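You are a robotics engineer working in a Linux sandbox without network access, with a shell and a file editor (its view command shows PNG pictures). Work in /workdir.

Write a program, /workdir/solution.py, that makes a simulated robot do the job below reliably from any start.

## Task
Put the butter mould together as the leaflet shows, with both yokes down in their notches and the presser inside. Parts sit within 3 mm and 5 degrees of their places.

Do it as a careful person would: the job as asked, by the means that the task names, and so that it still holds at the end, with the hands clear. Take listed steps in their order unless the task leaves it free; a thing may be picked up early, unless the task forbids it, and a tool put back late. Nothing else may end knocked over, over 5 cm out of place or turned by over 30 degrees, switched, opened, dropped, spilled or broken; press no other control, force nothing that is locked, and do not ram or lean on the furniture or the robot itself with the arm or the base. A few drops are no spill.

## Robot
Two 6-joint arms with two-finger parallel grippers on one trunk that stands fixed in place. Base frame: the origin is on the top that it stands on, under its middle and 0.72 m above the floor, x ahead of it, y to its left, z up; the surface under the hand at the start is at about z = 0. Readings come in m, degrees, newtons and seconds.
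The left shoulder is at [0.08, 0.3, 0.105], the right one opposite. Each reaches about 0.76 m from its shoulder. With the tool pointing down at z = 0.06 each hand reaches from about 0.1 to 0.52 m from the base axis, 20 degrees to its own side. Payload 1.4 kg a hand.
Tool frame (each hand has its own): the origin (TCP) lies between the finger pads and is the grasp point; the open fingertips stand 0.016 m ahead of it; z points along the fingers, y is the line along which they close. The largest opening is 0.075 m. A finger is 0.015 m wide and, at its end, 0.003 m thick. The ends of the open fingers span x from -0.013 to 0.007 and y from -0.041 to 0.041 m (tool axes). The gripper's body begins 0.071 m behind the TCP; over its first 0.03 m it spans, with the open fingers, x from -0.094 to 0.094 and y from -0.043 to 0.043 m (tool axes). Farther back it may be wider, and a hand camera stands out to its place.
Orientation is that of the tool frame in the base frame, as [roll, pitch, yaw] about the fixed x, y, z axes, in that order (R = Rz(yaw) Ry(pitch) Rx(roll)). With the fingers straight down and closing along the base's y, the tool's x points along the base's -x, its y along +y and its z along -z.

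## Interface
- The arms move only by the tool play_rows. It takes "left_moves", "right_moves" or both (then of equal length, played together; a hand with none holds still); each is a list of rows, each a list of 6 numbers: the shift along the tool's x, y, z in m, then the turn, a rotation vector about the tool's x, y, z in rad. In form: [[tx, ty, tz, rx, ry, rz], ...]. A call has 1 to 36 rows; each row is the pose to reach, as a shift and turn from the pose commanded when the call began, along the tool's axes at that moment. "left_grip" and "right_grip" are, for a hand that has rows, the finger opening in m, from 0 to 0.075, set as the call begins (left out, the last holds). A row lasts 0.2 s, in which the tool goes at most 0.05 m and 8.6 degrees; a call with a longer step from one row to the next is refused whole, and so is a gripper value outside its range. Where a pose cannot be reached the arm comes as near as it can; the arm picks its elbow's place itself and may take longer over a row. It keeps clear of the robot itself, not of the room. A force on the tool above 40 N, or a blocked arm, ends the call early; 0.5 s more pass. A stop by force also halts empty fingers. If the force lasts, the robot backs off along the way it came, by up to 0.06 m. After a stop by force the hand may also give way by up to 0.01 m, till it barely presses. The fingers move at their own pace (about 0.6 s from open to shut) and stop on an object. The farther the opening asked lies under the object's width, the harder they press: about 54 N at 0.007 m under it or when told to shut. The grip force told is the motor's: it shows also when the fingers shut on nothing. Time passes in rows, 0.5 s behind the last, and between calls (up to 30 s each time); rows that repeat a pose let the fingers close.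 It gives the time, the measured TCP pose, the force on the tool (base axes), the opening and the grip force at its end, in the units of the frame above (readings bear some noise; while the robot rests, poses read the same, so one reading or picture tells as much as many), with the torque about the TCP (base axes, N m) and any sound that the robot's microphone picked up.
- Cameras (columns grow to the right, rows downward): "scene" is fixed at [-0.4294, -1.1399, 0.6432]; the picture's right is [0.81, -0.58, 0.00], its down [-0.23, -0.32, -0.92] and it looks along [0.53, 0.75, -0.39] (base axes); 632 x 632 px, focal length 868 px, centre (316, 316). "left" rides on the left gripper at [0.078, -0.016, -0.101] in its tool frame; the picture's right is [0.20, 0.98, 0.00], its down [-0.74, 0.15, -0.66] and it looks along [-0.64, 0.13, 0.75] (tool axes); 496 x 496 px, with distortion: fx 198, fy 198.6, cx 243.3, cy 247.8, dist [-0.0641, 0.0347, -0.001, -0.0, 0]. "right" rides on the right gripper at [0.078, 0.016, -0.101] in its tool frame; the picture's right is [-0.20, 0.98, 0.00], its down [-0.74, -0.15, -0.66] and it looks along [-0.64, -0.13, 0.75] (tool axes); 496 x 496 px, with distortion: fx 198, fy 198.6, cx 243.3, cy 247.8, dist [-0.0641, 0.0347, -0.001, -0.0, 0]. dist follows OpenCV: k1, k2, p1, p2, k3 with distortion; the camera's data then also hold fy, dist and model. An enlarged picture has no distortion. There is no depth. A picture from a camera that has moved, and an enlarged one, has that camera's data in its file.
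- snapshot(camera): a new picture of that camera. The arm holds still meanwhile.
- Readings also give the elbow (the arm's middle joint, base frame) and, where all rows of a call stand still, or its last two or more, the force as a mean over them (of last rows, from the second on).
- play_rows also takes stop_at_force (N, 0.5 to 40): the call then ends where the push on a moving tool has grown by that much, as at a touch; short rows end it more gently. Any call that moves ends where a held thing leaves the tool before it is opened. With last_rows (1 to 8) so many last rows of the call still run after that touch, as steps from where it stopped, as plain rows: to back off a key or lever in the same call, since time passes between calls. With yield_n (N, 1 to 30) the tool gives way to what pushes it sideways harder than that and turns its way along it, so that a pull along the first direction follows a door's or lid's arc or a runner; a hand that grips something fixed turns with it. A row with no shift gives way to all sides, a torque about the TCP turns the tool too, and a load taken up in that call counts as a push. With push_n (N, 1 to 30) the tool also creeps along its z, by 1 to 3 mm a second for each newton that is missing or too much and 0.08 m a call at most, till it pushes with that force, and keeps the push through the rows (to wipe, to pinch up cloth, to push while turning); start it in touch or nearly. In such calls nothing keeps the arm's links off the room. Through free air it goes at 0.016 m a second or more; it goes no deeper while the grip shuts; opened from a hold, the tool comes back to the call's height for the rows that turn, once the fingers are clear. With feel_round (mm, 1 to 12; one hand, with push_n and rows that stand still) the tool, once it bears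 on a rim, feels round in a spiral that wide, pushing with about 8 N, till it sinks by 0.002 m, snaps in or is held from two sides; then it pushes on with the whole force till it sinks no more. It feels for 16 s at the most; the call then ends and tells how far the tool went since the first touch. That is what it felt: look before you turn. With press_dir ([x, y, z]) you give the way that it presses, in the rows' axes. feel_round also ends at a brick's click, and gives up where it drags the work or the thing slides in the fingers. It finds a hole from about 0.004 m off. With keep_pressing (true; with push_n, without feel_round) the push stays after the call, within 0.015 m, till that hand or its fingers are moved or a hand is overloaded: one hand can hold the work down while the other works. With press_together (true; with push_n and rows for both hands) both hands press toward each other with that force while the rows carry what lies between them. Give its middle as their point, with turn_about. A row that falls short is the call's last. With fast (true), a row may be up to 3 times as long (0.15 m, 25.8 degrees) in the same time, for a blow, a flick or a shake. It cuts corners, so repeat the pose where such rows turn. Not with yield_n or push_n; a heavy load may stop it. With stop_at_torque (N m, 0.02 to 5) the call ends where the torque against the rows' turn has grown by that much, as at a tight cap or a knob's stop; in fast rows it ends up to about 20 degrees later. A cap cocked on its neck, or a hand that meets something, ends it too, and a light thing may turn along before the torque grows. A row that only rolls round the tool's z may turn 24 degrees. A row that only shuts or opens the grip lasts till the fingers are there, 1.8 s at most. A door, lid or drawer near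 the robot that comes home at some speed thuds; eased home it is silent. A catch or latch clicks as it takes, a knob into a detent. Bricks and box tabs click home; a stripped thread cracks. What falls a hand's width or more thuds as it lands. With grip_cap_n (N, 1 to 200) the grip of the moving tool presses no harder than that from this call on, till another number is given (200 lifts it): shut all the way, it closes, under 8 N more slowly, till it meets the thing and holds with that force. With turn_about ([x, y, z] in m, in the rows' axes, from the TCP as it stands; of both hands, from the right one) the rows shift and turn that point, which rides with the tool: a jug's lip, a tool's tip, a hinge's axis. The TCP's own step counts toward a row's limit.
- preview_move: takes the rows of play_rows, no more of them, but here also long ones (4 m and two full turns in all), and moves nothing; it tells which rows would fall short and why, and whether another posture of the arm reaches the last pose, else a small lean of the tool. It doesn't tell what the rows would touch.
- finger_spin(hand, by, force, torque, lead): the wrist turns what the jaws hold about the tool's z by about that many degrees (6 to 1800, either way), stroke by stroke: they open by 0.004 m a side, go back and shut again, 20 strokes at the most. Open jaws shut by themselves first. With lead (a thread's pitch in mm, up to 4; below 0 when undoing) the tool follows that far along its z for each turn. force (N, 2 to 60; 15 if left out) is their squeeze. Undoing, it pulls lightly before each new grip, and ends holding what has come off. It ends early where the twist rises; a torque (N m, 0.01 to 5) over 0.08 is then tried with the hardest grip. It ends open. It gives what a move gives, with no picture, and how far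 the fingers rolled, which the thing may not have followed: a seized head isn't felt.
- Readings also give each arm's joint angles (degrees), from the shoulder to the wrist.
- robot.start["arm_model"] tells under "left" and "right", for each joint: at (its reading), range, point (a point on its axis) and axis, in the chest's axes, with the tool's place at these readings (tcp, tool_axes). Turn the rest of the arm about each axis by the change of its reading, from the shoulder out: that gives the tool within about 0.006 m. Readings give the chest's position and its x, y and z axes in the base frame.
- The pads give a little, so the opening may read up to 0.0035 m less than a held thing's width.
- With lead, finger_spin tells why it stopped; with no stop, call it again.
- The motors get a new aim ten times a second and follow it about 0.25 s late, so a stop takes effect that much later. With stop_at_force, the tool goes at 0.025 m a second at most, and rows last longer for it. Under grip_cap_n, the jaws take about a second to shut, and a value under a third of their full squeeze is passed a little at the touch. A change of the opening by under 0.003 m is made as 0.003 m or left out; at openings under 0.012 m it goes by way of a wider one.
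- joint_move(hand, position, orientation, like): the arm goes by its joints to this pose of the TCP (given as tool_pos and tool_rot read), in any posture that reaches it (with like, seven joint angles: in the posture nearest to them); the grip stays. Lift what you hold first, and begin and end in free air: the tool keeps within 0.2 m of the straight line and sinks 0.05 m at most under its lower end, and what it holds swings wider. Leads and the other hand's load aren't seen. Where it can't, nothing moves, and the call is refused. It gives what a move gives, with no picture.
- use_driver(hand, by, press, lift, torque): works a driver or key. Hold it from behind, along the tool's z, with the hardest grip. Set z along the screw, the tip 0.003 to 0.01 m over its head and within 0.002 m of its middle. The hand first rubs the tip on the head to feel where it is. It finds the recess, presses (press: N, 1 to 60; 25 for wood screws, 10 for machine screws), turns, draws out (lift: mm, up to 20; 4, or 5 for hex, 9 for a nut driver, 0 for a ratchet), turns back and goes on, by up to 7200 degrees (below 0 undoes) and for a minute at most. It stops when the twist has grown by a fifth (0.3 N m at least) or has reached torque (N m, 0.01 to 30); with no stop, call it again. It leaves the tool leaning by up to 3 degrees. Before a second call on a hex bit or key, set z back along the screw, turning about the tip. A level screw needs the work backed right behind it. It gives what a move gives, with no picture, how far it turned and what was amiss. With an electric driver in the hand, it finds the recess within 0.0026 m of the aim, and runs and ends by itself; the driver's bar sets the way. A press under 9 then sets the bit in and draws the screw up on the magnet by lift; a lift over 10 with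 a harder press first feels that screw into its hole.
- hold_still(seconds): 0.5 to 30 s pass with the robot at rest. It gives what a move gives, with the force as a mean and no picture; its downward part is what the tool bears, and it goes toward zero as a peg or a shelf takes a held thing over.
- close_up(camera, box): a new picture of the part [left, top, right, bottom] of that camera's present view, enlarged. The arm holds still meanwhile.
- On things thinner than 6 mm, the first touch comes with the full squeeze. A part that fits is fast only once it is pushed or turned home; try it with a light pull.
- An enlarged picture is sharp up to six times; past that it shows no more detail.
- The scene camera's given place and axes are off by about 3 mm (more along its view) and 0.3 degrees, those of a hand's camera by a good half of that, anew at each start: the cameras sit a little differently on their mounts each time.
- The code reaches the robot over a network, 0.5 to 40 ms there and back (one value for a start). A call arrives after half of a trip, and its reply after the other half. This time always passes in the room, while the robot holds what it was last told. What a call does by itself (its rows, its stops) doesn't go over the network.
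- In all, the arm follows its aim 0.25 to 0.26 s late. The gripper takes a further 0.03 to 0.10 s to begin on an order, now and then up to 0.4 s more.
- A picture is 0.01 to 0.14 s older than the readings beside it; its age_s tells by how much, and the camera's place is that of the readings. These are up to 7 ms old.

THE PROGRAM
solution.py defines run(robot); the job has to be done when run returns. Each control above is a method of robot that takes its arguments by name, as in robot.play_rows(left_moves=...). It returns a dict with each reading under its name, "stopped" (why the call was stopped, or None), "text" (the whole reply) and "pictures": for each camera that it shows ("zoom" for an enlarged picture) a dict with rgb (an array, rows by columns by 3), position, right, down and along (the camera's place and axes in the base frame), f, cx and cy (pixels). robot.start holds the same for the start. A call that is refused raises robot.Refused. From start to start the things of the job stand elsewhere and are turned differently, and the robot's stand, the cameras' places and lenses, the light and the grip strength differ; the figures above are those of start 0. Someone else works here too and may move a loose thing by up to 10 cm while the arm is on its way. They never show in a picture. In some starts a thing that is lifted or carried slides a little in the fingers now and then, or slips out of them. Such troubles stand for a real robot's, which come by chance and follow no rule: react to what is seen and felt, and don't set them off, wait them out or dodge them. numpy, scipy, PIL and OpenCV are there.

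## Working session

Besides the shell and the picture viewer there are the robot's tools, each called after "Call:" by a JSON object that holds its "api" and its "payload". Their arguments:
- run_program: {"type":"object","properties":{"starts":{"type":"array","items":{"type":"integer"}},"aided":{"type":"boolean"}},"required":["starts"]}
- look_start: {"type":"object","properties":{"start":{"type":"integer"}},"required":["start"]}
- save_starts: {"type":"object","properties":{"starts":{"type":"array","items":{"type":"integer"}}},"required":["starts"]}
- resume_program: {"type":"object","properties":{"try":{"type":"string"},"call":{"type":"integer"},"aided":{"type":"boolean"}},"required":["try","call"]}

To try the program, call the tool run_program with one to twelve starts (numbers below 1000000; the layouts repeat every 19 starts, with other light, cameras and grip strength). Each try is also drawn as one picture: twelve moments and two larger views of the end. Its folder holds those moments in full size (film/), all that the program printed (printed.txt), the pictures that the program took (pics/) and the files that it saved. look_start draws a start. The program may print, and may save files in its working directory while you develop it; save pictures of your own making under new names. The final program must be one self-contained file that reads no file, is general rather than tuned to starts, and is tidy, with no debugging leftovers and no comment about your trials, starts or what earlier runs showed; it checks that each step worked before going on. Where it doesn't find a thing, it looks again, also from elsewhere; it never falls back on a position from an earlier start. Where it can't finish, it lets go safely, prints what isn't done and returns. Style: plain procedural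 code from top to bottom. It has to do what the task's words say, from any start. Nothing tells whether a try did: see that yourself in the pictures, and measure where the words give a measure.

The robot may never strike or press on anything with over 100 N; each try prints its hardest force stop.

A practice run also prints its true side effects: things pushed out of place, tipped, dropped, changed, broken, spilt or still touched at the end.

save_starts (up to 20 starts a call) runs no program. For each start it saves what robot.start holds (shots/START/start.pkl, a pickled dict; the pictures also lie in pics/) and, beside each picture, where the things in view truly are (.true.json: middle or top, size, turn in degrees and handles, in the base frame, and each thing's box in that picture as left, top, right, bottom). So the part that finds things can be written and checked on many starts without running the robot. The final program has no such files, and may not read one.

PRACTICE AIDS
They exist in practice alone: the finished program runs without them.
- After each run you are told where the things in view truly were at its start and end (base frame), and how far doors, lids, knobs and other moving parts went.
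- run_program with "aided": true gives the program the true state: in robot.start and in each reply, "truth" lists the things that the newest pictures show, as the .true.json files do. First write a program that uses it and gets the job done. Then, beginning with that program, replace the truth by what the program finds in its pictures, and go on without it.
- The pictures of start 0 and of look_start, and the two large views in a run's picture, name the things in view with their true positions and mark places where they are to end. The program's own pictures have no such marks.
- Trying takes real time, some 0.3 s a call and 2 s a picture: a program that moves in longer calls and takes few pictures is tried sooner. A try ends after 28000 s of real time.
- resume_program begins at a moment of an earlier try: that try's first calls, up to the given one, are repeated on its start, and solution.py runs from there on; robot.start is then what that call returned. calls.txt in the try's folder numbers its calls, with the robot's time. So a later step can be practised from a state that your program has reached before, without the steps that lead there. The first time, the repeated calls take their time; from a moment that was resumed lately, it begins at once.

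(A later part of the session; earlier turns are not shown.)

```bash
cd /workdir && cat src/c_motion.py src/d_plan.py
```

```text
# ------------------------------------------------------------------ motion
# An arm's "q" is what its joints read and its "aim" what they are told. A
# joint only moves once its aim leads it by its friction's worth.

FRICTION = np.array([0.38, 1.4, 0.85, 0.62, 0.75, 0.6]) * DEG
STIFFNESS = np.array([80, 80, 80, 10, 10, 10])


def tool_reading(reply, hand):
    return at(*np.divide(reply[hand + "_tool_pos"], MM)) @ turn(*reply[hand + "_tool_rot"])


def take_readings(arm, reply):
    arm["q"] = joints_for(arm, tool_reading(reply, arm["hand"]))
    arm["width"] = reply[arm["hand"] + "_grip_width"]


def new_arm(start, hand):
    foot = np.array(start["arm_model"][hand]["point"][0]) * [1, 1, 0] + start["chest position"]
    arm = {"hand": hand, "foot": at(*foot / MM), "load": None,
           "lag": {1: FRICTION.copy(), -1: FRICTION.copy()},
           "mount": inv(tool_reading(start, hand)) @ camera_pose(start["pictures"][hand])}
    take_readings(arm, start)
    arm["pictured"] = arm["q"]
    return arm


def anchor(state, arm):
    """Aim the arm at the pose that it has, so that its aim is known."""
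    arm["aim"] = arm["q"].clip(JOINT_LOW, JOINT_HIGH)
    tool = tool_at(arm, arm["aim"])
    angles = Rotation.from_matrix(tool[:3, :3]).as_euler("xyz", degrees=True)
    take_readings(arm, state["robot"].joint_move(hand=arm["hand"], position=tool[:3, 3].tolist(),
                                                 orientation=angles.tolist()))


def stepped(arm, path, pace):
    """A path of joint angles after its first, in steps no longer than this share of a row's limit."""
    steps = []
    for a, b in zip(path[:-1], path[1:]):
        tools = tool_at(arm, np.linspace(a, b, 9))
        twists = 8 * twist_of(inv(tools[:-1]) @ tools[1:])
        rows = max(norm(twists[:, :3], axis=1).max() / 0.047, norm(twists[:, 3:], axis=1).max() / (8 * DEG))
        steps += list(np.linspace(a, b, int(rows / pace) + 2)[1:])
    return np.array(steps)


def holds(arm, name):
    """Whether the fingers stand as far apart as this part is thick."""
    return abs(arm["width"] / MM + 1 - GRIPS[kind_of(name)][0]) < 4


def held_pose(state, arm):
    """Where the part in the hand is, in the robot's frame."""
    return true_tool(state["belief"], arm, arm["q"]) @ state["belief"]["pose"][arm["load"]]


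def play(state, arm, aims, opening=None):
    """Send the aim through these joint angles, a row each."""
    hand = arm["hand"]
    aims = stepped(arm, [arm["aim"], *np.clip(aims, JOINT_LOW, JOINT_HIGH)], 1)
    grip = {} if opening is None else {hand + "_grip": float(opening)}
    for first in range(0, len(aims), 36):
        part = aims[first:first + 36]
        rows = twist_of(inv(tool_at(arm, arm["aim"])) @ tool_at(arm, part))
        reply = state["robot"].play_rows(**{hand + "_moves": rows.tolist()}, **grip)
        arm["aim"] = part[-1]
        take_readings(arm, reply)
        if reply["stopped"] or "short" in reply["text"]:
            anchor(state, arm)
        name = arm["load"]
        if name and not holds(arm, name):
            put(state["belief"], name, levelled(held_pose(state, arm), 0), lying_spread(np.eye(4), 10, 6))
            state["lost"].add(name)
            arm["load"] = None
            raise Setback(f"{name} has left the fingers")
        if reply["stopped"]:
            raise Setback(f"the {hand} arm was stopped: {reply['stopped']}")


def leading(arm, path):
    """The aims that take the joints along a path in spite of their friction."""
    way = (np.diff([arm["q"], *path], axis=0) / (0.04 * DEG)).clip(-1, 1)
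    return path + way * np.where(way > 0, arm["lag"][1], arm["lag"][-1])


def glide(state, arm, path, pace, opening=None):
    """Move through free air along a path of joint angles, and learn how far the joints trail their aim."""
    path = stepped(arm, [arm["q"], *path], pace)
    aims = leading(arm, path)
    play(state, arm, [*aims, aims[-1]], opening)
    stretch = path[-1] - path[max(len(path) - 4, 0)]
    for way, lag in arm["lag"].items():
        moving = (way * stretch > 1.2 * DEG) & (way * (aims[-1] - path[-1]) > 0)
        lag += 0.3 * moving * ((way * (arm["aim"] - arm["q"])).clip(0, 2.2 * FRICTION) - lag)


def settle(state, arm, tool, point, tolerance):
    """Bring the tool to a pose by small moves of the joints that are worth it.

    The tolerance holds for a frame that is fixed to the tool. Gives the error that is left there, in tolerances.
    """
    tolerance = np.array(tolerance) * ([MM] * 3 + [DEG] * 3)
    for moves_left in range(4, -1, -1):
        error = twist_of(inv(true_tool(state["belief"], arm, arm["q"]) @ point) @ tool @ point) / tolerance
        if np.abs(error).max() < 1 or not moves_left:
            break
        slope = jacobian(arm, arm["q"], point) / tolerance[:, None]
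        scatter = (norm(slope, axis=0) * 0.22 * FRICTION) ** 2
        room = JOINT_LOW - arm["q"], JOINT_HIGH - arm["q"]
        options = []
        for moving in itertools.product((0, 1), repeat=6):
            change = (np.linalg.lstsq(slope * moving, error, rcond=None)[0] * moving).clip(*room)
            options.append((norm(slope @ change - error) ** 2 + scatter @ moving, tuple(change)))
        change = np.array(min(options)[1])
        if not change.any():
            break
        aim = leading(arm, [arm["q"] + change])[0]
        play(state, arm, [*np.linspace(arm["aim"], aim, 4)[1:], aim])
    return np.abs(error).max()


def set_fingers(state, arm, opening):
    play(state, arm, [arm["aim"]] * 4, opening)


def relax(state, arm):
    """Take the strain off what the hand holds or touches."""
    play(state, arm, np.linspace(arm["aim"], arm["q"], 4)[1:])


def pressing(arm, q, point):
    """How far the joints have to be led for each newton that a point fixed to the tool presses down."""
    return -(tool_at(arm, q) @ point)[2, :3] @ jacobian(arm, q, point)[:3] / STIFFNESS


def frame_around(state, camera, spot):
    """The part of a camera's picture that shows the surroundings of a spot, or else all of it."""
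    lens, arm = state["lenses"][camera], state["arms"].get(camera)
    size = np.array(lens["rgb"].shape[1::-1])
    if spot is not None:
        pose = true_tool(state["belief"], arm, arm["q"]) @ arm["mount"] if arm else camera_pose(lens)
        x, y, depth = moved(inv(pose), spot[None])[0]
        half = min(0.16 * lens["f"] / max(depth, 0.01), size.min() / 2)
        middle = (np.array([x, y]) * lens["f"] / max(depth, 0.01) + [lens["cx"], lens["cy"]]).clip(half, size - half)
        return [int(v) for v in (*middle - half, *middle + half)]
    return [0, 0, int(size[0]), int(size[1])]


def look(state, camera, spot=None):
    """Take a picture into the belief, allowing for what may have changed since the last one."""
    belief = state["belief"]
    picture = state["robot"].close_up(camera=camera, box=frame_around(state, camera, spot))["pictures"]["zoom"]
    for hand, arm in state["arms"].items():
        kept = np.exp(-0.005 - norm(arm["q"] - arm["pictured"]) / (60 * DEG))
        belief["slack"][hand] *= kept
        fade(belief, (hand, "slack"), kept, SLACK)
        arm["pictured"] = arm["q"]
    for name, pose in belief["pose"].items():
        if belief["on"][name] in HANDS:
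            widen(belief, name, spread(0.2, 0.05, 0.2, 0.05, 0.2, 0.05, inv(pose)))
        elif belief["on"][name]:
            widen(belief, name, spread(0.1, 0.1, 0.1, 0.3, 0.05, 0.05))
        elif "rack" not in name:
            widen(belief, name, lying_spread(pose, 0.3, 0.2))
    view = make_view(camera, picture, state["arms"])
    update(state, view)
    loose = set(standing(state["belief"])) - set(FIXED)
    state["lost"] = (state["lost"] | view["denies"] & loose) - view["confirms"]
    for name in THINGS:
        if name in state["lost"] and state["belief"]["on"].get(name) is None and relocate(state, view, name):
            state["lost"].remove(name)
    return view


# --------------------------------------------------------------- obstacles

CELL = 0.01
FAR_BENCH = np.arange(0.45, 0.85, CELL), np.arange(-0.85, 0.85, CELL)
CLUTTER_HEIGHT = 0.16
SAFE_HEIGHT = 0.105


def note_bench(state, view):
    """Note which cells of the bench's far part a view shows bare, and which covered by something unknown."""
    belief = state["belief"]
    pixels = project(view, moved(from_world(belief, view), corners([*FAR_BENCH, [0]])))
    known = cv2.dilate(explained(belief, view).astype(np.uint8), np.ones((9, 9), np.uint8)) > 0
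    shown = lookup(view["open"] & ~known, pixels)
    bright, red = lookup(view["tones"], pixels).T
    bare = (np.abs(red) < 0.17) & (bright < 0.3)
    state["bare"] = state["bare"] | shown & bare
    state["covered"] = state["covered"] | shown & ~bare
    blocked = (state["covered"] & ~state["bare"]).reshape(len(FAR_BENCH[0]), -1).astype(np.uint8)
    blocked = cv2.morphologyEx(blocked, cv2.MORPH_OPEN, np.ones((3, 3), np.uint8))
    blocked[-1] = 1
    state["free"] = distance_transform_edt(1 - blocked) * CELL


def obstacles(state, arm, but):
    """Boxes, as pose and half sizes, for the things and the robot's own posts."""
    posts = [(at(z=250), [60, 60, 250]), (arm["foot"] @ at(z=-50), [50, 50, 60])]
    posts += [(other["foot"] @ at(z=150), [75, 75, 260]) for other in state["arms"].values() if other is not arm]
    boxes = [(pose, np.array(half) * MM) for pose, half in posts]
    for name, pose in standing(state["belief"]).items():
        if name not in but:
            for box in shape_of(name)["hull"]:
                boxes.append((pose @ at(*box.mean(1) / MM), np.ptp(box, axis=1) / 2 + 8 * MM * (name == "leaflet")))
    return boxes


def distances(state, boxes, points):
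    """How far points are from the nearest box or unknown thing."""
    flat = points.reshape(-1, 3)
    cells = (flat[:, [1, 0]] - [FAR_BENCH[1][0], FAR_BENCH[0][0]]) / CELL
    aside = lookup(state["free"], cells) + (FAR_BENCH[0][0] - flat[:, 0]).clip(0) - 15 * MM
    nearest = np.hypot(aside.clip(0), (flat[:, 2] - CLUTTER_HEIGHT).clip(0))
    flat = flat.astype(np.float32).T
    for pose, half in boxes:
        local = inv(pose).astype(np.float32)
        beyond = np.abs(local[:3, :3] @ flat + local[:3, 3:]) - half[:, None].astype(np.float32)
        nearest = np.minimum(nearest, norm(beyond.clip(0), axis=0) + beyond.max(0).clip(None, 0))
    return nearest.reshape(points.shape[:-1])


def clearance(state, arm, q, opening, load=None, but=()):
    """At each of these joint readings, the gap between the arm, with any points that it carries, and the room."""
    points, radii = arm_balls(arm, q + state["belief"]["offset"][arm["hand"]], opening)
    if load is not None:
        points = np.concatenate([points, moved(true_tool(state["belief"], arm, q), load)], -2)
        radii = np.r_[radii, np.zeros(len(load))]
    return (np.minimum(distances(state, obstacles(state, arm, but), points), points[..., 2]) - radii).min(-1)


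def load_points(state, arm):
    name = arm["load"]
    return moved(state["belief"]["pose"][name], shape_of(name)["skin"]) if name else None


# ------------------------------------------------------------------ travel

def lifted(arm, q):
    """Joint angles with the tool above its pose at q, nearer to the shoulder or not."""
    tool = tool_at(arm, q)
    inward = (arm["foot"] - tool)[:2, 3]
    shifts = [at(*inward / norm(inward) * back, up) for up in (0, 30, 60, 100, 150) for back in (0, 40, 90) if up >= back / 2]
    options = joints_for(arm, np.array(shifts) @ tool).clip(JOINT_LOW + 2 * DEG, JOINT_HIGH - 2 * DEG)
    return [q, *options[np.isfinite(options).all(1)][1:]]


def lowest(state, arm, q):
    """The height of the lowest point of the hand and of what it holds."""
    points = FINGER if arm["load"] is None else np.vstack([FINGER, load_points(state, arm)])
    return moved(true_tool(state["belief"], arm, q), points)[..., 2].min()


def route(state, arm, goal, opening):
    """The joint angles through which the arm best gets to a goal: clear of everything, and high if it can."""
    load = load_points(state, arm)

    def gaps(a, b):
        line = np.vstack([a, stepped(arm, [a, b], 0.35)])
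        return clearance(state, arm, line, opening, load)

    def leads_out(end, via):
        line = gaps(end, via)
        return line.min() > min(line[0] - 2 * MM, 15 * MM)

    starts, ends = ([via for via in lifted(arm, end) if leads_out(end, via)] for end in (arm["q"], goal))
    pairs = sorted(itertools.product(starts, ends), key=lambda pair: norm(pair[0] - arm["q"]) + norm(pair[1] - goal))
    best, best_worth = None, 0
    for a, b in pairs:
        too_low = 0.1 * max(SAFE_HEIGHT - lowest(state, arm, np.linspace(a, b, 5)), 0)
        if min(clearance(state, arm, np.array([a, b]), opening, load).min(), 35 * MM) - too_low > best_worth:
            gap = min(gaps(a, b).min(), 35 * MM)
            if gap > 6 * MM and gap - too_low > best_worth:
                best, best_worth = [a, b, goal], gap - too_low
    if best is None:
        raise Setback(f"the {arm['hand']} arm has no clear way")
    return best


# ------------------------------------------------------------------ grasps
# For each kind of part: its thickness between the fingers, the opening that
# the fingers come and go with, and how far they rise from it.

GRIPS = {"side": (12, 30, 60), "end": (10, 28, 60), "yoke": (14, 30, 40), "presser": (26, 46, 52)}


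def grasps(kind):
    """Poses of the tool in a part's frame, and what each costs."""
    spins = range(0, 360, 20) if kind == "presser" else (0, 180)
    shifts = {"side": (0, -25, 25), "end": (0, -7, 7), "yoke": (0,), "presser": (0,)}[kind]
    poses, costs = [], []
    for about, shift, tilt in itertools.product(spins, shifts, range(-40, 41, 8)):
        tip = 16 * np.cos(tilt * DEG) + 4 * abs(np.sin(tilt * DEG))
        height = {"side": 52, "end": 54, "yoke": 28 + tip, "presser": 86}[kind]
        poses.append(at(shift, 0, height) @ turn(y=180 + tilt, z=about))
        costs.append((tilt / 35) ** 2 + 0.5 * (shift != 0))
    return np.array(poses), np.array(costs)


def reach_cost(state, arm, tools, room=3 * DEG):
    """For paths of tool poses: their joint readings and a cost that grows toward the limits of reach."""
    q = motor_joints(state["belief"], arm, tools)
    spare = np.nan_to_num(np.minimum(q - JOINT_LOW, JOINT_HIGH - q), nan=-1).min((-1, -2))
    stretch = np.nan_to_num((55 - q[..., 2].min(-1) / DEG).clip(0) / 15)
    return q, np.where(spare > room, 3 * DEG / spare.clip(DEG) + stretch ** 2, np.inf)


def path_cost(state, arm, tools, opening, but=(), room=3 * DEG):
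    """The cost of reach and of narrow gaps for paths of tool poses; infinite where one cannot be taken."""
    q, cost = reach_cost(state, arm, tools, room)
    for i in np.flatnonzero(np.isfinite(cost)):
        gap = clearance(state, arm, q[i], opening, but=but).min()
        cost[i] += 4 * MM / gap if gap > room / DEG * MM / 2 else np.inf
    return cost


def approach(kind, pose):
    """The poses through which a part is taken from a pose, or set down at it, from the top down."""
    return np.array([at(z=GRIPS[kind][2] * share) for share in (1, 0.66, 0.33, 0)]) @ pose[..., None, :, :]


def taking_cost(state, arm, name, pose, holds):
    """For each grasp, the cost of coming down on a part at this pose."""
    kind = kind_of(name)
    return path_cost(state, arm, approach(kind, pose) @ holds[:, None], GRIPS[kind][1] * MM, [name])


def body_clear(kind, holds):
    """Which grasps keep all of the hand but the fingers off the part itself."""
    balls = LINK_BALLS[3]
    beyond = np.abs(moved(holds, balls[:, :3])[:, :, None] - SHAPES[kind]["hull"].mean(2)) - np.ptp(SHAPES[kind]["hull"], axis=2) / 2
    return (norm(beyond.clip(0), axis=3).min(2) - balls[:, 3]).min(1) > 8 * MM


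# -------------------------------------------------------------- ways to fit
# The fits are closer than the arm is exact. So each part comes in askew and
# off to one side, and is then drawn against what it has to lie along. A way has
# a point of the part, the mirrorings that it allows, and that point's steps
# from its place: x, y, z, turns about x, y, z, newtons pressed down, and rows.

EITHER_END = [(1, 1), (-1, 1)]
ANY_CORNER = list(itertools.product(BOTH, BOTH))
WAYS = {
    # A lower corner dips into the groove and is drawn to the groove's wall and end.
    "side": ((92, 6, 0), ANY_CORNER, [
        (-5, -4, 22, -6, 2.5, 0, 0, 0), (-5, -4, 11, -6, 2.5, 0, 0, 4), (-5, -4, 8, -6, 2.5, 0, 2, 3),
        (-4, 9, 7, -6, 2.5, 0, 2, 6), (-2, 7, 4, -1, 2.5, 0, 1.5, 5), (13, 2, 4, 0, 2, 0, 0.5, 7),
        (11, 1, 2, 0, 0, 0, 2, 4)]),
    # One edge enters its housing askew and is the hinge for the other; the sides give way and close on it.
    "end": ((33.4, -5, 0), EITHER_END, [
        (-4, 5, 88, 0, 0, 45, 0, 0), (-4, 5, 63, 0, 0, 45, 0, 6), (3, 5, 63, 0, 0, 45, 0, 3),
        (3, 2, 63, 0, 0, 30, 0, 4), (3.5, -1, 63, 0, 0, 20, 0, 3), (3.5, -3, 63, 0, 0, 3, 0, 6),
        (0.5, -3, 61, 0, 0, 2, 0, 3), (0, -2, 58, 0, 0, -3, 0, 7), (0, 0, 54, 0, 0, 0, 0, 4)]),
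    # One leg hooks behind a side, the other follows, and the bar slides along the sides into the notches.
    "yoke": ((42.5, 0, 0), EITHER_END, [
        (6, -6, 43, 0, 11, 0, 0, 0), (6, -6, 22, 0, 11, 0, 0, 6), (-2.5, -6, 22, 0, 11, 0, 0, 4),
        (-1.5, -6, 18, 0, 0, 0, 0, 5), (0, -6, 8, -6, 0, 0, 2, 6), (0, 6, 6, -6, 0, 0, 2, 8)]),
    # A corner dips into the mould and is drawn into the mould's corner.
    "presser": ((54, 29, 0), ANY_CORNER, [
        (-6, -6, 80, -9, 5, 0, 0, 0), (-6, -6, 61, -9, 5, 0, 1, 6), (3, 3, 60, -9, 5, 0, 1, 4),
        (2, 2, 54, 0, 0, 0, 1, 6), (0, 0, 44, 0, 0, 0, 0, 3)]),
}


def way_of(kind, mirror, every_row=False):
    """The poses of a part in the frame of its place along its mirrored way, and the forces that press it down."""
    point, _, steps = WAYS[kind]
    sx, sy = mirror
    point = at(*np.multiply(point, (sx, sy, 1)))
    steps = np.array(steps) * (sx, sy, 1, sy, sx, sx * sy, 1, 1)
    if every_row:
        steps = np.vstack([np.linspace(a, b, int(b[7]) + 1)[1:] for a, b in zip(steps[:-1], steps[1:])])
    return np.array([point @ at(*step[:3]) @ turn(*step[3:6]) @ inv(point) for step in steps]), steps[:, 6]


def seated(state, kind):
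    return [name for name, on in state["belief"]["on"].items() if on == "base" and kind_of(name) == kind]


def free_seats(state, kind):
    """The places in the base's frame that are still empty for this kind."""
    taken = [state["belief"]["pose"][name] for name in seated(state, kind)]
    return [seat for seat in SEATS[kind] if all(norm((seat - pose)[:2, 3]) > 0.02 for pose in taken)]


def fitting_costs(state, arm, name, holds, room=3 * DEG):
    """The choices of place, way round and mirroring for a part, and the cost of each with each grasp."""
    kind, base = kind_of(name), state["belief"]["pose"]["base"]
    choices = list(itertools.product(free_seats(state, kind), SAME[kind], WAYS[kind][1]))
    beside = [name] + (["end 1", "end 2"] if kind == "yoke" else [])
    costs = []
    for seat, same, mirror in choices:
        poses = np.concatenate([base @ seat @ way_of(kind, mirror)[0], approach(kind, base @ seat)]) @ same
        costs.append(path_cost(state, arm, poses @ holds[:, None], (GRIPS[kind][0] + 4) * MM, beside, room))
    return choices, np.array(costs)


def resting_spots(state, arm, name):
    """Upright poses on the bench, with room around them, at which a part can wait for a new grasp."""
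    spots = corners([np.arange(140, 480, 20), np.arange(-520, 521, 26), np.arange(0, 360, 20)])
    poses = np.array([at(x, y) for x, y, _ in spots]) @ spin(2, spots[:, 2] * DEG)
    box = shape_of(name)["bounds"]
    outline = corners([np.linspace(*box[0], 7), box[1], [0.015]])
    return poses[distances(state, obstacles(state, arm, [name]), moved(poses, outline)).min(1) > 30 * MM]


def best_spot(state, arm, name, holds, costs, onward):
    """Where to stand a part, held in one of these grasps, so that it can be taken anew and fitted.

    onward gives for each hand the cost of fitting with each of the kind's grasps. Gives cost, grasp's index and pose.
    """
    kind = kind_of(name)
    spots = resting_spots(state, arm, name)
    ends = approach(kind, spots)[:, [0, -1]]
    usual = grasps(kind)[0]

    def cheapest(options):
        options = sorted(options, key=lambda option: option[0])[:14]
        table = np.array([cost + reach_cost(state, who, ends @ hold)[1] for cost, who, hold, _ in options])
        return table.min(0), [options[i] for i in table.argmin(0)]

    down = [(cost, arm, holds[i], i) for i, cost in enumerate(costs) if np.isfinite(cost)]
    up = [(cost, state["arms"][hand], usual[i], i) for hand in onward for i, cost in enumerate(onward[hand]) if np.isfinite(cost)]
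    best = np.inf, None, None
    if down and up and len(spots):
        (down_cost, down), (up_cost, up) = cheapest(down), cheapest(up)
        total = down_cost + up_cost + norm((spots - state["belief"]["pose"]["base"])[:, :2, 3], axis=1)
        for i in np.argsort(total)[:60]:
            if total[i] < best[0]:
                cost = sum(cost + taking_cost(state, who, name, spots[i], hold[None])[0] for cost, who, hold, _ in (down[i], up[i]))
                best = min(best, (cost, down[i][3], spots[i]), key=lambda option: option[0])
    return best


def onward_costs(state, name):
    """For each hand, the cost of fitting a part with each of its kind's grasps."""
    holds, costs = grasps(kind_of(name))
    costs = np.where(body_clear(kind_of(name), holds), costs, np.inf)
    return {hand: costs + fitting_costs(state, arm, name, holds)[1].min(0) for hand, arm in state["arms"].items()}


def choose_grasp(state, names):
    """The part, arm and grasp to go on with: one that allows fitting at once, or else standing the part nearer."""
    holds, own = grasps(kind_of(names[0]))
    own = np.where(body_clear(kind_of(names[0]), holds), own, np.inf)
    direct, detours = [], []
    onward = {name: onward_costs(state, name) for name in names}
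    taking = {(name, hand): taking_cost(state, arm, name, state["belief"]["pose"][name], holds)
              + [state["tried"].count((name, hand, index)) for index in range(len(holds))]
              for name in names for hand, arm in state["arms"].items()}
    for (name, hand), cost in taking.items():
        cost = cost + onward[name][hand]
        direct.append((cost.min(), name, hand, cost.argmin()))
    if min(direct)[0] > 6:
        for (name, hand), cost in taking.items():
            cost, index, _ = best_spot(state, state["arms"][hand], name, holds, cost + own, onward[name])
            detours.append((cost + 3, name, hand, index or 0))
    cost, name, hand, index = min(direct + detours)
    if not np.isfinite(cost):
        state["lost"].update(names)
        raise Setback(f"no grasp found for {' or '.join(names)}")
    state["tried"].append((name, hand, index))
    return name, state["arms"][hand], holds[index]
```

```bash
cd /workdir && cat src/e_job.py src/f_steps.py
```

```text
# ------------------------------------------------------------------ survey

SOUGHT = ("base", "side rack", "end rack", "leaflet", "presser", "yoke 1", "yoke 2")
PARKED = 70
STATIONS = ([("scene", 0)] + [(hand, outward) for hand in HANDS for outward in (-50, -15, 25)]
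            + [(hand, outward) for hand in HANDS for outward in (-70, -32, 5, 50)])


def raised_joints(arm, outward):
    """The hand high above the bench, swung out to its own side by this many degrees."""
    return np.array([outward * np.sign(arm["foot"][1, 3]), -5, 92, 82, 0, 0]) * DEG


def travel(state, arm, goal, opening=None):
    if not np.isfinite(goal).all():
        raise Setback(f"the {arm['hand']} arm does not reach")
    path = route(state, arm, goal, max(arm["width"], opening or 0))
    glide(state, arm, path, 0.55 if arm["load"] else 0.8, opening)


def swing(state, arm, outward):
    goal = raised_joints(arm, outward)
    if norm(arm["q"] - goal) < 10 * DEG:
        return
    if state["surveyed"]:
        travel(state, arm, goal)
    else:
        glide(state, arm, [np.r_[arm["q"][0], goal[1:]], goal], 0.8)


def park(state, but=None):
    for hand, arm in state["arms"].items():
        if hand != but:
            swing(state, arm, PARKED)


def forget(state, name):
    for member in [*group_of(state["belief"], name), *IN_RACK.get(name, {})]:
        del state["belief"]["pose"][member], state["belief"]["on"][member]
    state["lost"].add(name)


def survey(state, names):
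    """Look over the bench from the scene camera and from both hands, till a hand has seen each of these things."""
    unseen = set(names)
    for count, (camera, outward) in enumerate(STATIONS):
        if not unseen and (state["surveyed"] or count >= 7):
            break
        park(state, camera)
        if camera in HANDS:
            swing(state, state["arms"][camera], outward)
        view = look(state, camera)
        if camera in HANDS:
            unseen -= view["confirms"]
        if not state["surveyed"]:
            for name in unseen & view["denies"] & (state["lost"] | set(FIXED)):
                forget(state, name)
            if camera in HANDS:
                note_bench(state, view)
    if unseen:
        raise Setback(f"not found: {', '.join(sorted(unseen))}")
    state["surveyed"] = True


# ------------------------------------------------- taking and setting down

def slide(state, arm, tools, pace=0.15):
    """Move slowly through these poses of the tool, as far as they are in reach."""
    path = motor_joints(state["belief"], arm, np.array(tools))
    glide(state, arm, [arm["q"], *path[np.isfinite(path).all(1)].clip(JOINT_LOW, JOINT_HIGH)], pace)


def rise(state, arm, height):
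    tool = true_tool(state["belief"], arm, arm["q"])
    slide(state, arm, [at(z=height * share) @ tool for share in (0.2, 0.4, 0.7, 1)], 0.2)


def withdraw(state, arm):
    """Take the hand, with what it holds, straight up out of whatever it is in."""
    height = SAFE_HEIGHT - lowest(state, arm, arm["q"])
    if height > 5 * MM:
        relax(state, arm)
        rise(state, arm, height / MM)


def expect(state, arm, names):
    """Look with the hand's camera, if need be also with the scene's, and make sure that these things have not gone."""
    before = standing(state["belief"])
    seen = look(state, arm["hand"])["confirms"]
    if not seen >= set(names):
        seen |= look(state, "scene", true_tool(state["belief"], arm, arm["q"])[:3, 3])["confirms"]
    now = standing(state["belief"])
    for name in names:
        if name in now and norm((now[name] - before[name])[:3, 3]) > 20 * MM:
            raise Setback(f"{name} has been moved")
        if name not in seen:
            raise Setback(f"{name} is not seen where it should be")


def pick(state, arm, name, hold):
    """Take a part in this grasp and lift it."""
    kind = kind_of(name)
    opening = GRIPS[kind][1] * MM
    upright = inv(hold) @ at(*hold[:3, 3] / MM)

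    def tools():
        return approach(kind, state["belief"]["pose"][name]) @ hold

    park(state, arm["hand"])
    travel(state, arm, motor_joints(state["belief"], arm, tools()[0]), opening)
    expect(state, arm, [name])
    settle(state, arm, tools()[0], upright, (2, 2, 6, 1, 2, 1))
    slide(state, arm, tools()[1:])
    if name in look(state, arm["hand"])["denies"]:
        raise Setback(f"{name} is not between the fingers")
    settle(state, arm, tools()[-1], upright, (2, 0.8, 1.5, 0.7, 1.5, 0.7))
    relax(state, arm)
    set_fingers(state, arm, 0)
    if not holds(arm, name):
        set_fingers(state, arm, opening)
        raise Setback(f"the fingers did not close on {name}")
    pose = inv(true_tool(state["belief"], arm, arm["q"])) @ state["belief"]["pose"][name]
    put(state["belief"], name, pose, spread(1.2, 1.5, 1.5, 0.6, 0.8, 0.6, inv(pose)), arm["hand"])
    arm["load"], arm["tried"] = name, []
    rise(state, arm, 40)
    expect(state, arm, [name])


def let_go(state, arm, seat=None):
    """Open the hand on a part that stands on the bench or in this place on the base, and rise clear of it."""
    name, belief = arm["load"], state["belief"]
    _, opening, height = GRIPS[kind_of(name)]
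    relax(state, arm)
    if seat is None:
        put(belief, name, levelled(held_pose(state, arm), 0), lying_spread(np.eye(4), 3, 3))
    else:
        put(belief, name, seat, spread(0.5, 0.5, 1.5, 1.2, 1, 0.4), "base")
    arm["load"] = None
    set_fingers(state, arm, opening * MM)
    rise(state, arm, height)
    look(state, arm["hand"])
    look(state, "scene", standing(state["belief"])[name][:3, 3])


def stand_down(state, arm, onward):
    """Stand the part in the hand upright on the bench, where one of the onward grasps can take it."""
    name = arm["load"]
    spot = best_spot(state, arm, name, inv(state["belief"]["pose"][name])[None], [0], onward)[2]
    if spot is None:
        raise Setback(f"there is no room to set {name} down")

    def tools():
        return approach(kind_of(name), spot) @ inv(state["belief"]["pose"][name])

    travel(state, arm, motor_joints(state["belief"], arm, tools()[1]))
    expect(state, arm, [name])
    slide(state, arm, [tools()[2], at(z=8) @ tools()[3]])
    settle(state, arm, at(z=8) @ tools()[3], state["belief"]["pose"][name], (5, 5, 4, 0.7, 0.7, 4))
    slide(state, arm, [at(z=-6) @ tools()[3]], 0.07)
    let_go(state, arm)


# ----------------------------------------------------------------- fitting

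def seat_error(pose, seat):
    """How far a part in the base's frame is from a place: mm at its middle, and degrees."""
    middle = at(z=30)
    error = twist_of(inv(seat @ middle) @ pose @ middle)
    return error[:3] / MM, error[3:] / DEG


def lead_along(state, arm, poses, forces):
    """Lead the part in the hand through these poses in the robot's frame, pressing it down with these forces."""
    held = state["belief"]["pose"][arm["load"]]
    path = motor_joints(state["belief"], arm, poses @ inv(held))
    if not np.isfinite(path).all():
        raise Setback(f"the {arm['hand']} arm does not reach")
    play(state, arm, leading(arm, path + [force * pressing(arm, q, held) for q, force in zip(path, forces)]))


def look_at_fit(state, arm):
    """Look at the mould after the part in the hand has been pushing against it."""
    name, belief = arm["load"], state["belief"]
    widen(belief, "base", lying_spread(belief["pose"]["base"], 4, 2))
    widen(belief, name, spread(0.5, 0, 0.5, 0, 0.7, 0, inv(belief["pose"][name])))
    for side in seated(state, "side"):
        widen(belief, side, spread(0.3, 0.3, 0.3, 2, 0.1, 0.1))
    look(state, arm["hand"])
    look(state, "scene", held_pose(state, arm)[:3, 3])


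def splay(state):
    """How many degrees the sides lean apart."""
    poses = [state["belief"]["pose"][side] for side in seated(state, "side")]
    return sum(pose[1, 2] * np.sign(pose[1, 3]) for pose in poses) / DEG


def find_housings(state, arm, seat):
    """Wag each edge of the end in the hand along its side, till both sides have closed on it."""
    phases = np.linspace(0, 2 * np.pi, 17)[1:]
    for reach in (0, 1.5, 2.5):
        look_at_fit(state, arm)
        if splay(state) < 1.3:
            return
        wagging = [at(s * (33.4 - reach * np.sin(a / 2))) @ turn(z=(3 + 0.4 * reach) * np.sin(a)) @ at(-s * 33.4)
                   for s in BOTH for a in phases]
        lead_along(state, arm, state["belief"]["pose"]["base"] @ seat @ at(z=52) @ wagging, np.zeros(len(wagging)))
    look_at_fit(state, arm)
    if splay(state) > 1.3:
        raise Setback(f"{arm['load']} has not found both housings")


def press_home(state, arm, floor):
    """Lower the part in the hand straight down from where it is, and rock it gently at the bottom."""
    for _ in range(6):
        top = held_pose(state, arm)[2, 3]
        if top < floor + 8 * MM:
            break
        heights = np.linspace(top, max(top - 20 * MM, floor + 3 * MM), 7)[1:]
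        lead_along(state, arm, np.array([levelled(held_pose(state, arm), z) for z in heights]), np.linspace(0, 1, 6))
        if held_pose(state, arm)[2, 3] > top - 2 * MM:
            break
    pose = held_pose(state, arm)
    rocking = [turn(1.5 * np.sin(a), 1.5 * np.sin(a + 1.6) * (0 < a < 6)) for a in np.linspace(0, 2 * np.pi, 9)]
    lead_along(state, arm, levelled(pose, max(floor, pose[2, 3] - 8 * MM)) @ rocking, np.linspace(3, 8, 9))
    relax(state, arm)


def fit(state, arm, seat, same, mirror):
    """Lead the part in the hand along its way into its place, and make sure that it is down in it."""
    name = arm["load"]
    kind = kind_of(name)
    start = seat @ way_of(kind, mirror)[0][0] @ same
    point = same @ at(*np.multiply(WAYS[kind][0], (*mirror, 1)))
    above = max(SAFE_HEIGHT - start[2, 3] - 10 * MM, 0) / MM

    def hovering(height=0):
        return at(z=height) @ state["belief"]["pose"]["base"] @ start @ inv(state["belief"]["pose"][name])

    travel(state, arm, motor_joints(state["belief"], arm, hovering(above)).clip(JOINT_LOW, JOINT_HIGH))
    if above:
        expect(state, arm, ["base", name])
        slide(state, arm, [hovering(above * share) for share in (0.7, 0.4, 0.2, 0)], 0.2)
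    expect(state, arm, ["base", name])
    widen(state["belief"], name, spread(1.5, 0, 1.5, 0, 1.5, 0, inv(state["belief"]["pose"][name])))
    look(state, "scene", held_pose(state, arm)[:3, 3])
    for _ in range(3):
        before = arm["q"]
        error = settle(state, arm, hovering(), state["belief"]["pose"][name] @ point, (1.5, 1, 3, 1, 0.7, 0.4))
        if norm(arm["q"] - before) < 1.5 * DEG:
            break
        expect(state, arm, ["base", name])
    if error > 3:
        raise Setback(f"{name} could not be lined up")
    poses, forces = way_of(kind, mirror, True)
    lead_along(state, arm, state["belief"]["pose"]["base"] @ seat @ poses @ same, forces)
    if kind == "end":
        find_housings(state, arm, seat @ same)
    press_home(state, arm, seat[2, 3])
    look_at_fit(state, arm)
    shift, lean = seat_error(inv(state["belief"]["pose"]["base"]) @ held_pose(state, arm), seat @ same)
    if "base" in state["lost"] or norm(shift[:2]) > 5 or abs(shift[2]) > 5 or abs(lean[1]) > 3:
        raise Setback(f"{name} did not go home")


def deliver(state, arm):
    """Put the part in the hand into its place, or else stand it down for a better grasp."""
    name = arm["load"]
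    if len(arm["tried"]) < 4:
        choices, costs = fitting_costs(state, arm, name, inv(state["belief"]["pose"][name])[None], 1 * DEG)
        costs = costs[:, 0] + [2 * arm["tried"].count(index) for index in range(len(choices))]
        if np.isfinite(costs.min()):
            arm["tried"].append(costs.argmin())
            seat, same, mirror = choices[costs.argmin()]
            fit(state, arm, seat, same, mirror)
            let_go(state, arm, seat @ same)
            return
    stand_down(state, arm, onward_costs(state, name))


# ----------------------------------------------------------------- the job

def in_place(state, name):
    """Whether a part was last seen sitting in one of its places."""
    belief, kind = state["belief"], kind_of(name)
    if belief["on"].get(name) != "base":
        return False
    errors = [seat_error(belief["pose"][name], seat @ same) for seat in SEATS[kind] for same in SAME[kind]]
    return any(norm(shift) < 2.7 and norm(lean) < 4.5 for shift, lean in errors)


def missing(state):
    """The parts that are not in their places, in the leaflet's order."""
    return [name for kind in SEATS for name in THINGS if kind_of(name) == kind and not in_place(state, name)]


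def go_on(state):
    """Take the next step from how things stand. True when there is none left."""
    for arm in state["arms"].values():
        withdraw(state, arm)
    if not state["surveyed"]:
        survey(state, SOUGHT)
    names = missing(state)
    names = [name for name in names if kind_of(name) == kind_of(names[0])]
    busy = [arm for arm in state["arms"].values() if arm["load"]]
    if "base" in state["lost"] or names and not busy and state["lost"] >= set(names):
        survey(state, state["lost"] & {"base", *names})
    elif busy and busy[0]["load"] in names:
        deliver(state, busy[0])
    elif busy:
        stand_down(state, busy[0], onward_costs(state, busy[0]["load"]))
    elif names:
        for name in names:
            if state["belief"]["on"][name]:
                put(state["belief"], name, standing(state["belief"])[name], spread(1, 1, 1, 1, 1, 1))
        name, arm, hold = choose_grasp(state, [name for name in names if name not in state["lost"]])
        pick(state, arm, name, hold)
    else:
        park(state)
        look(state, "scene", state["belief"]["pose"]["base"][:3, 3])
        return not missing(state) and "base" not in state["lost"]
    return False


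def new_state(robot):
    arms = {hand: new_arm(robot.start, hand) for hand in HANDS}
    state = {"robot": robot, "arms": arms, "belief": new_belief(arms), "rng": np.random.default_rng(0),
             "lenses": robot.start["pictures"], "bare": False, "covered": False, "surveyed": False,
             "lost": set(SOUGHT), "tried": []}
    for arm in arms.values():
        anchor(state, arm)
    return state


def work(state):
    setbacks = 0
    for _ in range(50):
        try:
            if go_on(state):
                return
        except (Setback, state["robot"].Refused) as trouble:
            print(f"Setback: {trouble}")
            setbacks += 1
            if setbacks > 7:
                return


def run(robot):
    state = new_state(robot)
    work(state)
    print("Not in place:", ", ".join(missing(state)) or "nothing")
```

```bash
cd /workdir && cat dev/debug.py dev/x_endtest.py dev/build.sh dev/ed.py dev/lg.sh dev/crop.py dev/m.py
```

```text
# ===== development patch =====
import time as _time, pickle as _pickle, builtins as _b
np.set_printoptions(precision=1, suppress=True, linewidth=200)
exec(open('/workdir/dev/overlay.py').read())
_n = [0]; _calls = [0]
def log(*a):
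    with open('log.txt', 'a') as f: _b.print(*a, file=f)
def print(*a):
    _b.print('[%d]' % _calls[0], *a); log('>>>', '[%d]' % _calls[0], *a)
class _Counted:
    def __init__(s, r): s.r = r; s.start = r.start; s.Refused = r.Refused; s.truth = None; s.places = {}
    def __getattr__(s, k):
        f = getattr(s.r, k)
        def g(**kw):
            _calls[0] += 1; r = f(**kw); s.reply = r
            if r.get('truth'): s.truth = r['truth']
            odd = [l[:160] for l in r['text'].split('\n') if 'short' in l or 'thud' in l or 'sound' in l.lower()]
            if r.get('stopped') or odd: print('  !!', k, r.get('stopped'), odd[:2])
            return r
        return g
_new_state = new_state
def new_state(robot): return _new_state(_Counted(robot))
_update = update
def update(state, view):
    _pickle.dump(({k: v for k, v in state.items() if k in ('belief', 'rng', 'surveyed', 'arms', 'lost')}, view['camera'], _calls[0], state['robot'].truth), open('u%03d.pkl' % (_n[0] + 1), 'wb'))
    return _update(state, view)
_KIND = (('base', 'base'), ('side', 'side'), (' end', 'end'), ('yoke', 'yoke'), ('press', 'presser'))
def truth_errors(state):
    b = state['belief']; P = standing(b); out = []; E = []
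    for a in state['arms'].values():
        if a['load']: P[a['load']] = held_pose(state, a)
    for t in state['robot'].truth or []:
        k = [k for key, k in _KIND if key in t['name']]
        if not k: continue
        c = [(moved(T, shape_of(n)['bounds'].mean(1)[None])[0] - t['centre'], n) for n, T in P.items() if kind_of(n) == k[0]]
        if c:
            e, n = min(c, key=lambda x: norm(x[0])); E.append((n, e, np.array(t['centre']), t['tilt']))
    if not E: return ''
    near = [e for n, e, c, _ in E if n == 'base' and norm(e) < .012] or [np.median([e for n, e, c, _ in E], 0)]
    for n, e, c, tilt in E:
        d = e - near[0] * [1, 1, 0]
        if norm(d) > (.0025 if b['on'][n] else .006): out.append('%s%s' % (n.replace(' ', ''), (d * 1e3).round().astype(int)))
        if tilt > 1 and b['on'][n] not in HANDS: out.append('%s-tilt%d' % (n.replace(' ', ''), tilt))
    return ' ERR ' + ' '.join(out) if out else ''
_look = look
def look(state, camera, *a):
    t = _time.time(); view = _look(state, camera, *a); _n[0] += 1
    rgb = (view['colours'] - 12).clip(0, 255).astype('u1')
    cv2.imwrite('v%03d.jpg' % _n[0], overlay(state['belief'], view, rgb, 1.6 if rgb.shape[0] < 560 else 1.25))
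    log('  look', _n[0], 'c%d' % _calls[0], camera, ' '.join('%s:%d/%.2f' % (k.replace(' ', ''), *v) for k, v in view['seen'].items() if v[0] > 15 and (v[1] < .6 or k == 'base' or state['belief']['on'].get(k) in HANDS)),
        'LOST %s' % sorted(state['lost']) if state['lost'] else '', truth_errors(state) if state['surveyed'] else '')
    return view
def dump(state, name):
    _pickle.dump({k: v for k, v in state.items() if k != 'robot'}, open(name + '.pkl', 'wb'))
def undump(robot, path):
    state = _pickle.load(open(path, 'rb')); state['robot'] = _Counted(robot)
    state.setdefault('lost', set()); state.setdefault('tried', [])
    for a in state['arms'].values(): a.setdefault('tried', [])
    return state
_seat = [None]
def rep(state, arm, tag):
    if not _seat[0] or not arm['load']: return
    seat, same, (sx, sy) = _seat[0]; p = at(*np.multiply(WAYS[kind_of(arm['load'])][0], (sx, sy, 1)))
    e = twist_of(inv(state['belief']['pose']['base'] @ seat @ p) @ held_pose(state, arm) @ same @ p) * (sx, sy, 1, sy, sx, sx * sy)
    log('     ', tag, e[:3] * 1e3, np.degrees(e[3:]), 'F', state['robot'].reply.get(arm['hand'] + '_wrist_force', ''))
_fit = fit
def fit(state, arm, seat, same, mirror):
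    dump(state, 'fit%03d' % _calls[0]); log(' fit', arm['load'], 'call', _calls[0], arm['hand'], mirror, 'hold', inv(state['belief']['pose'][arm['load']])[:3, 3] * 1e3)
    _seat[0] = (seat, same, mirror); b0 = state['belief']['pose']['base']
    try: _fit(state, arm, seat, same, mirror)
    finally:
        rep(state, arm, 'end')
        e = twist_of(inv(b0) @ state['belief']['pose']['base']); log('  base moved', e[:2] * 1e3, '%.1f' % np.degrees(e[5]), 'q', np.degrees(arm['q']).round())
        _seat[0] = None
_lead_along = lead_along
STEPWISE = False
def lead_along(state, arm, poses, forces):
    k = kind_of(arm['load'])
    if len(poses) == sum(s[7] for s in WAYS[k][2]) and np.ptp(poses[:, 2, 3]) > .005:
        rep(state, arm, 'hover')
        if STEPWISE:
            held = state["belief"]["pose"][arm["load"]]; i = 0
            path = motor_joints(state["belief"], arm, poses @ inv(held))
            aims = leading(arm, path + np.array([force * pressing(arm, q, held) for q, force in zip(path, forces)]))
            for st in WAYS[k][2][1:]:
                play(state, arm, aims[i:i + st[7]]); i += st[7]; rep(state, arm, st[:7])
            return
    _lead_along(state, arm, poses, forces); rep(state, arm, 'led')
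def _timed(f):
    def g(*a, **k):
        t = _time.time(); r = f(*a, **k)
        if _time.time() - t > 3: log('  (%s %.1fs)' % (f.__name__, _time.time() - t))
        return r
    return g
choose_grasp = _timed(choose_grasp); route = _timed(route); best_spot = _timed(best_spot); relocate = _timed(relocate)
_settle = settle
def settle(state, arm, tool, point, tol):
    r = _settle(state, arm, tool, point, tol)
    e = twist_of(inv(true_tool(state["belief"], arm, arm["q"]) @ point) @ tool @ point)
    if r > 1.5: log('  settle', e[:3] * 1e3, np.degrees(e[3:]))
    return r
_go_on = go_on
def go_on(state):
    dump(state, 'st%03d' % _calls[0]); return _go_on(state)
_pick = pick
def pick(state, arm, name, hold):
    log('TAKE', name, arm['hand'], 'call', _calls[0], hold[:3, 3] * 1e3, hold[:3, 2]); return _pick(state, arm, name, hold)
_stand_down = stand_down
def stand_down(state, arm, *a):
    log('STAND', arm['load'], 'call', _calls[0]); return _stand_down(state, arm, *a)
_splay = splay
def splay(state):
    r = _splay(state); log('      splay %.1f' % r); return r

def run(robot):
    state = undump(robot, '/workdir/runs/011_start2/fit109.pkl'); arm = state['arms']['right']; name = arm['load']
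    choices, costs = fitting_costs(state, arm, name, inv(state["belief"]["pose"][name])[None], 1 * DEG)
    order = [i for i in np.argsort(costs[:, 0]) if np.isfinite(costs[i, 0])]
    global way_of, STEPWISE
    w0 = way_of; rng = np.random.default_rng(1); STEPWISE = True
    for k in range(9):
        err = at(rng.normal() * 1, rng.normal() * 1.5) @ turn(z=rng.normal() * 1) if k > 2 else at()
        way_of = lambda kind, mirror, every=False: (lambda p, f: (err @ p, f))(*w0(kind, mirror, every))
        STEPWISE = False
        try:
            fit(state, arm, *choices[order[k % len(order)]]); print('ok', twist_of(err)[[0, 1, 5]] * [1e3, 1e3, 57])
        except Setback as s: print('setback', s, twist_of(err)[[0, 1, 5]] * [1e3, 1e3, 57])
        withdraw(state, arm)
#!/bin/sh
# usage: build.sh [extra files]  -> solution.py
cd /workdir; cat src/*.py "$@" > solution.py; python3 -m py_compile solution.py && wc -l solution.py
import glob
def sub(a,b):
    fs=[f for f in glob.glob('/workdir/src/*.py') if a in open(f).read()]
    assert len(fs)==1,(len(fs),a[:80]); s=open(fs[0]).read(); assert s.count(a)==1,(s.count(a),a[:80]); open(fs[0],'w').write(s.replace(a,b))
def redef(name,new):
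    import re
    fs=[f for f in glob.glob('/workdir/src/*.py') if ('\ndef %s('%name) in open(f).read()]; assert len(fs)==1,name
    s=open(fs[0]).read(); i=s.index('\ndef %s('%name)+1; m=re.search(r'\n\n\n(?=\S)',s[i:]); j=i+m.start()+1 if m else len(s)
    if not new.strip(): j+=2
    open(fs[0],'w').write(s[:i]+(new.strip('\n')+'\n' if new.strip() else '')+s[j:])
#!/bin/sh
# lg.sh run : condensed log
grep -v " led \| hover " /workdir/runs/$1/log.txt | sed 's/ F .*//; s/ERR *$//' | awk '/^  look/ && !/ERR|LOST/ {next} {print}' | cut -c1-${2:-140}
import sys,glob,os,cv2,numpy as np
# crop.py run cols scale n:x,y,w,h ...
run,cols,k=sys.argv[1],int(sys.argv[2]),float(sys.argv[3]); fs=sorted(glob.glob('/workdir/runs/%s/pics/*_zoom.png'%run),key=lambda x:int(os.path.basename(x).split('_')[0])); ims=[]
for a in sys.argv[4:]:
    n,b=a.split(':'); x,y,w,h=map(int,b.split(',')); im=cv2.imread(fs[int(n)-1])[y:y+h,x:x+w]
    im=cv2.resize(im,None,fx=k,fy=k,interpolation=cv2.INTER_CUBIC); im=(255*(im/255.)**.75).astype('u1'); cv2.putText(im,n,(4,16),0,.5,(0,255,255),1); ims.append(im)
while len(ims)%cols: ims.append(ims[0]*0)
cv2.imwrite('/workdir/dev/a.png',np.vstack([np.hstack(ims[i:i+cols]) for i in range(0,len(ims),cols)]))
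import sys,cv2,numpy as np
# m.py out cols size files...
out,cols,size=sys.argv[1],int(sys.argv[2]),int(sys.argv[3])
ims=[]
for f in sys.argv[4:]:
    im=cv2.imread(f); k=size/max(im.shape[:2]); im=cv2.resize(im,None,fx=k,fy=k,interpolation=cv2.INTER_AREA)
    c=np.zeros((size,size,3),'u1'); c[:im.shape[0],:im.shape[1]]=im[:size,:size]; cv2.putText(c,f.split('/')[-1],(4,16),0,.5,(0,255,255),1); ims.append(c)
while len(ims)%cols: ims.append(ims[0]*0)
cv2.imwrite(out,np.vstack([np.hstack(ims[i:i+cols]) for i in range(0,len(ims),cols)]))
```

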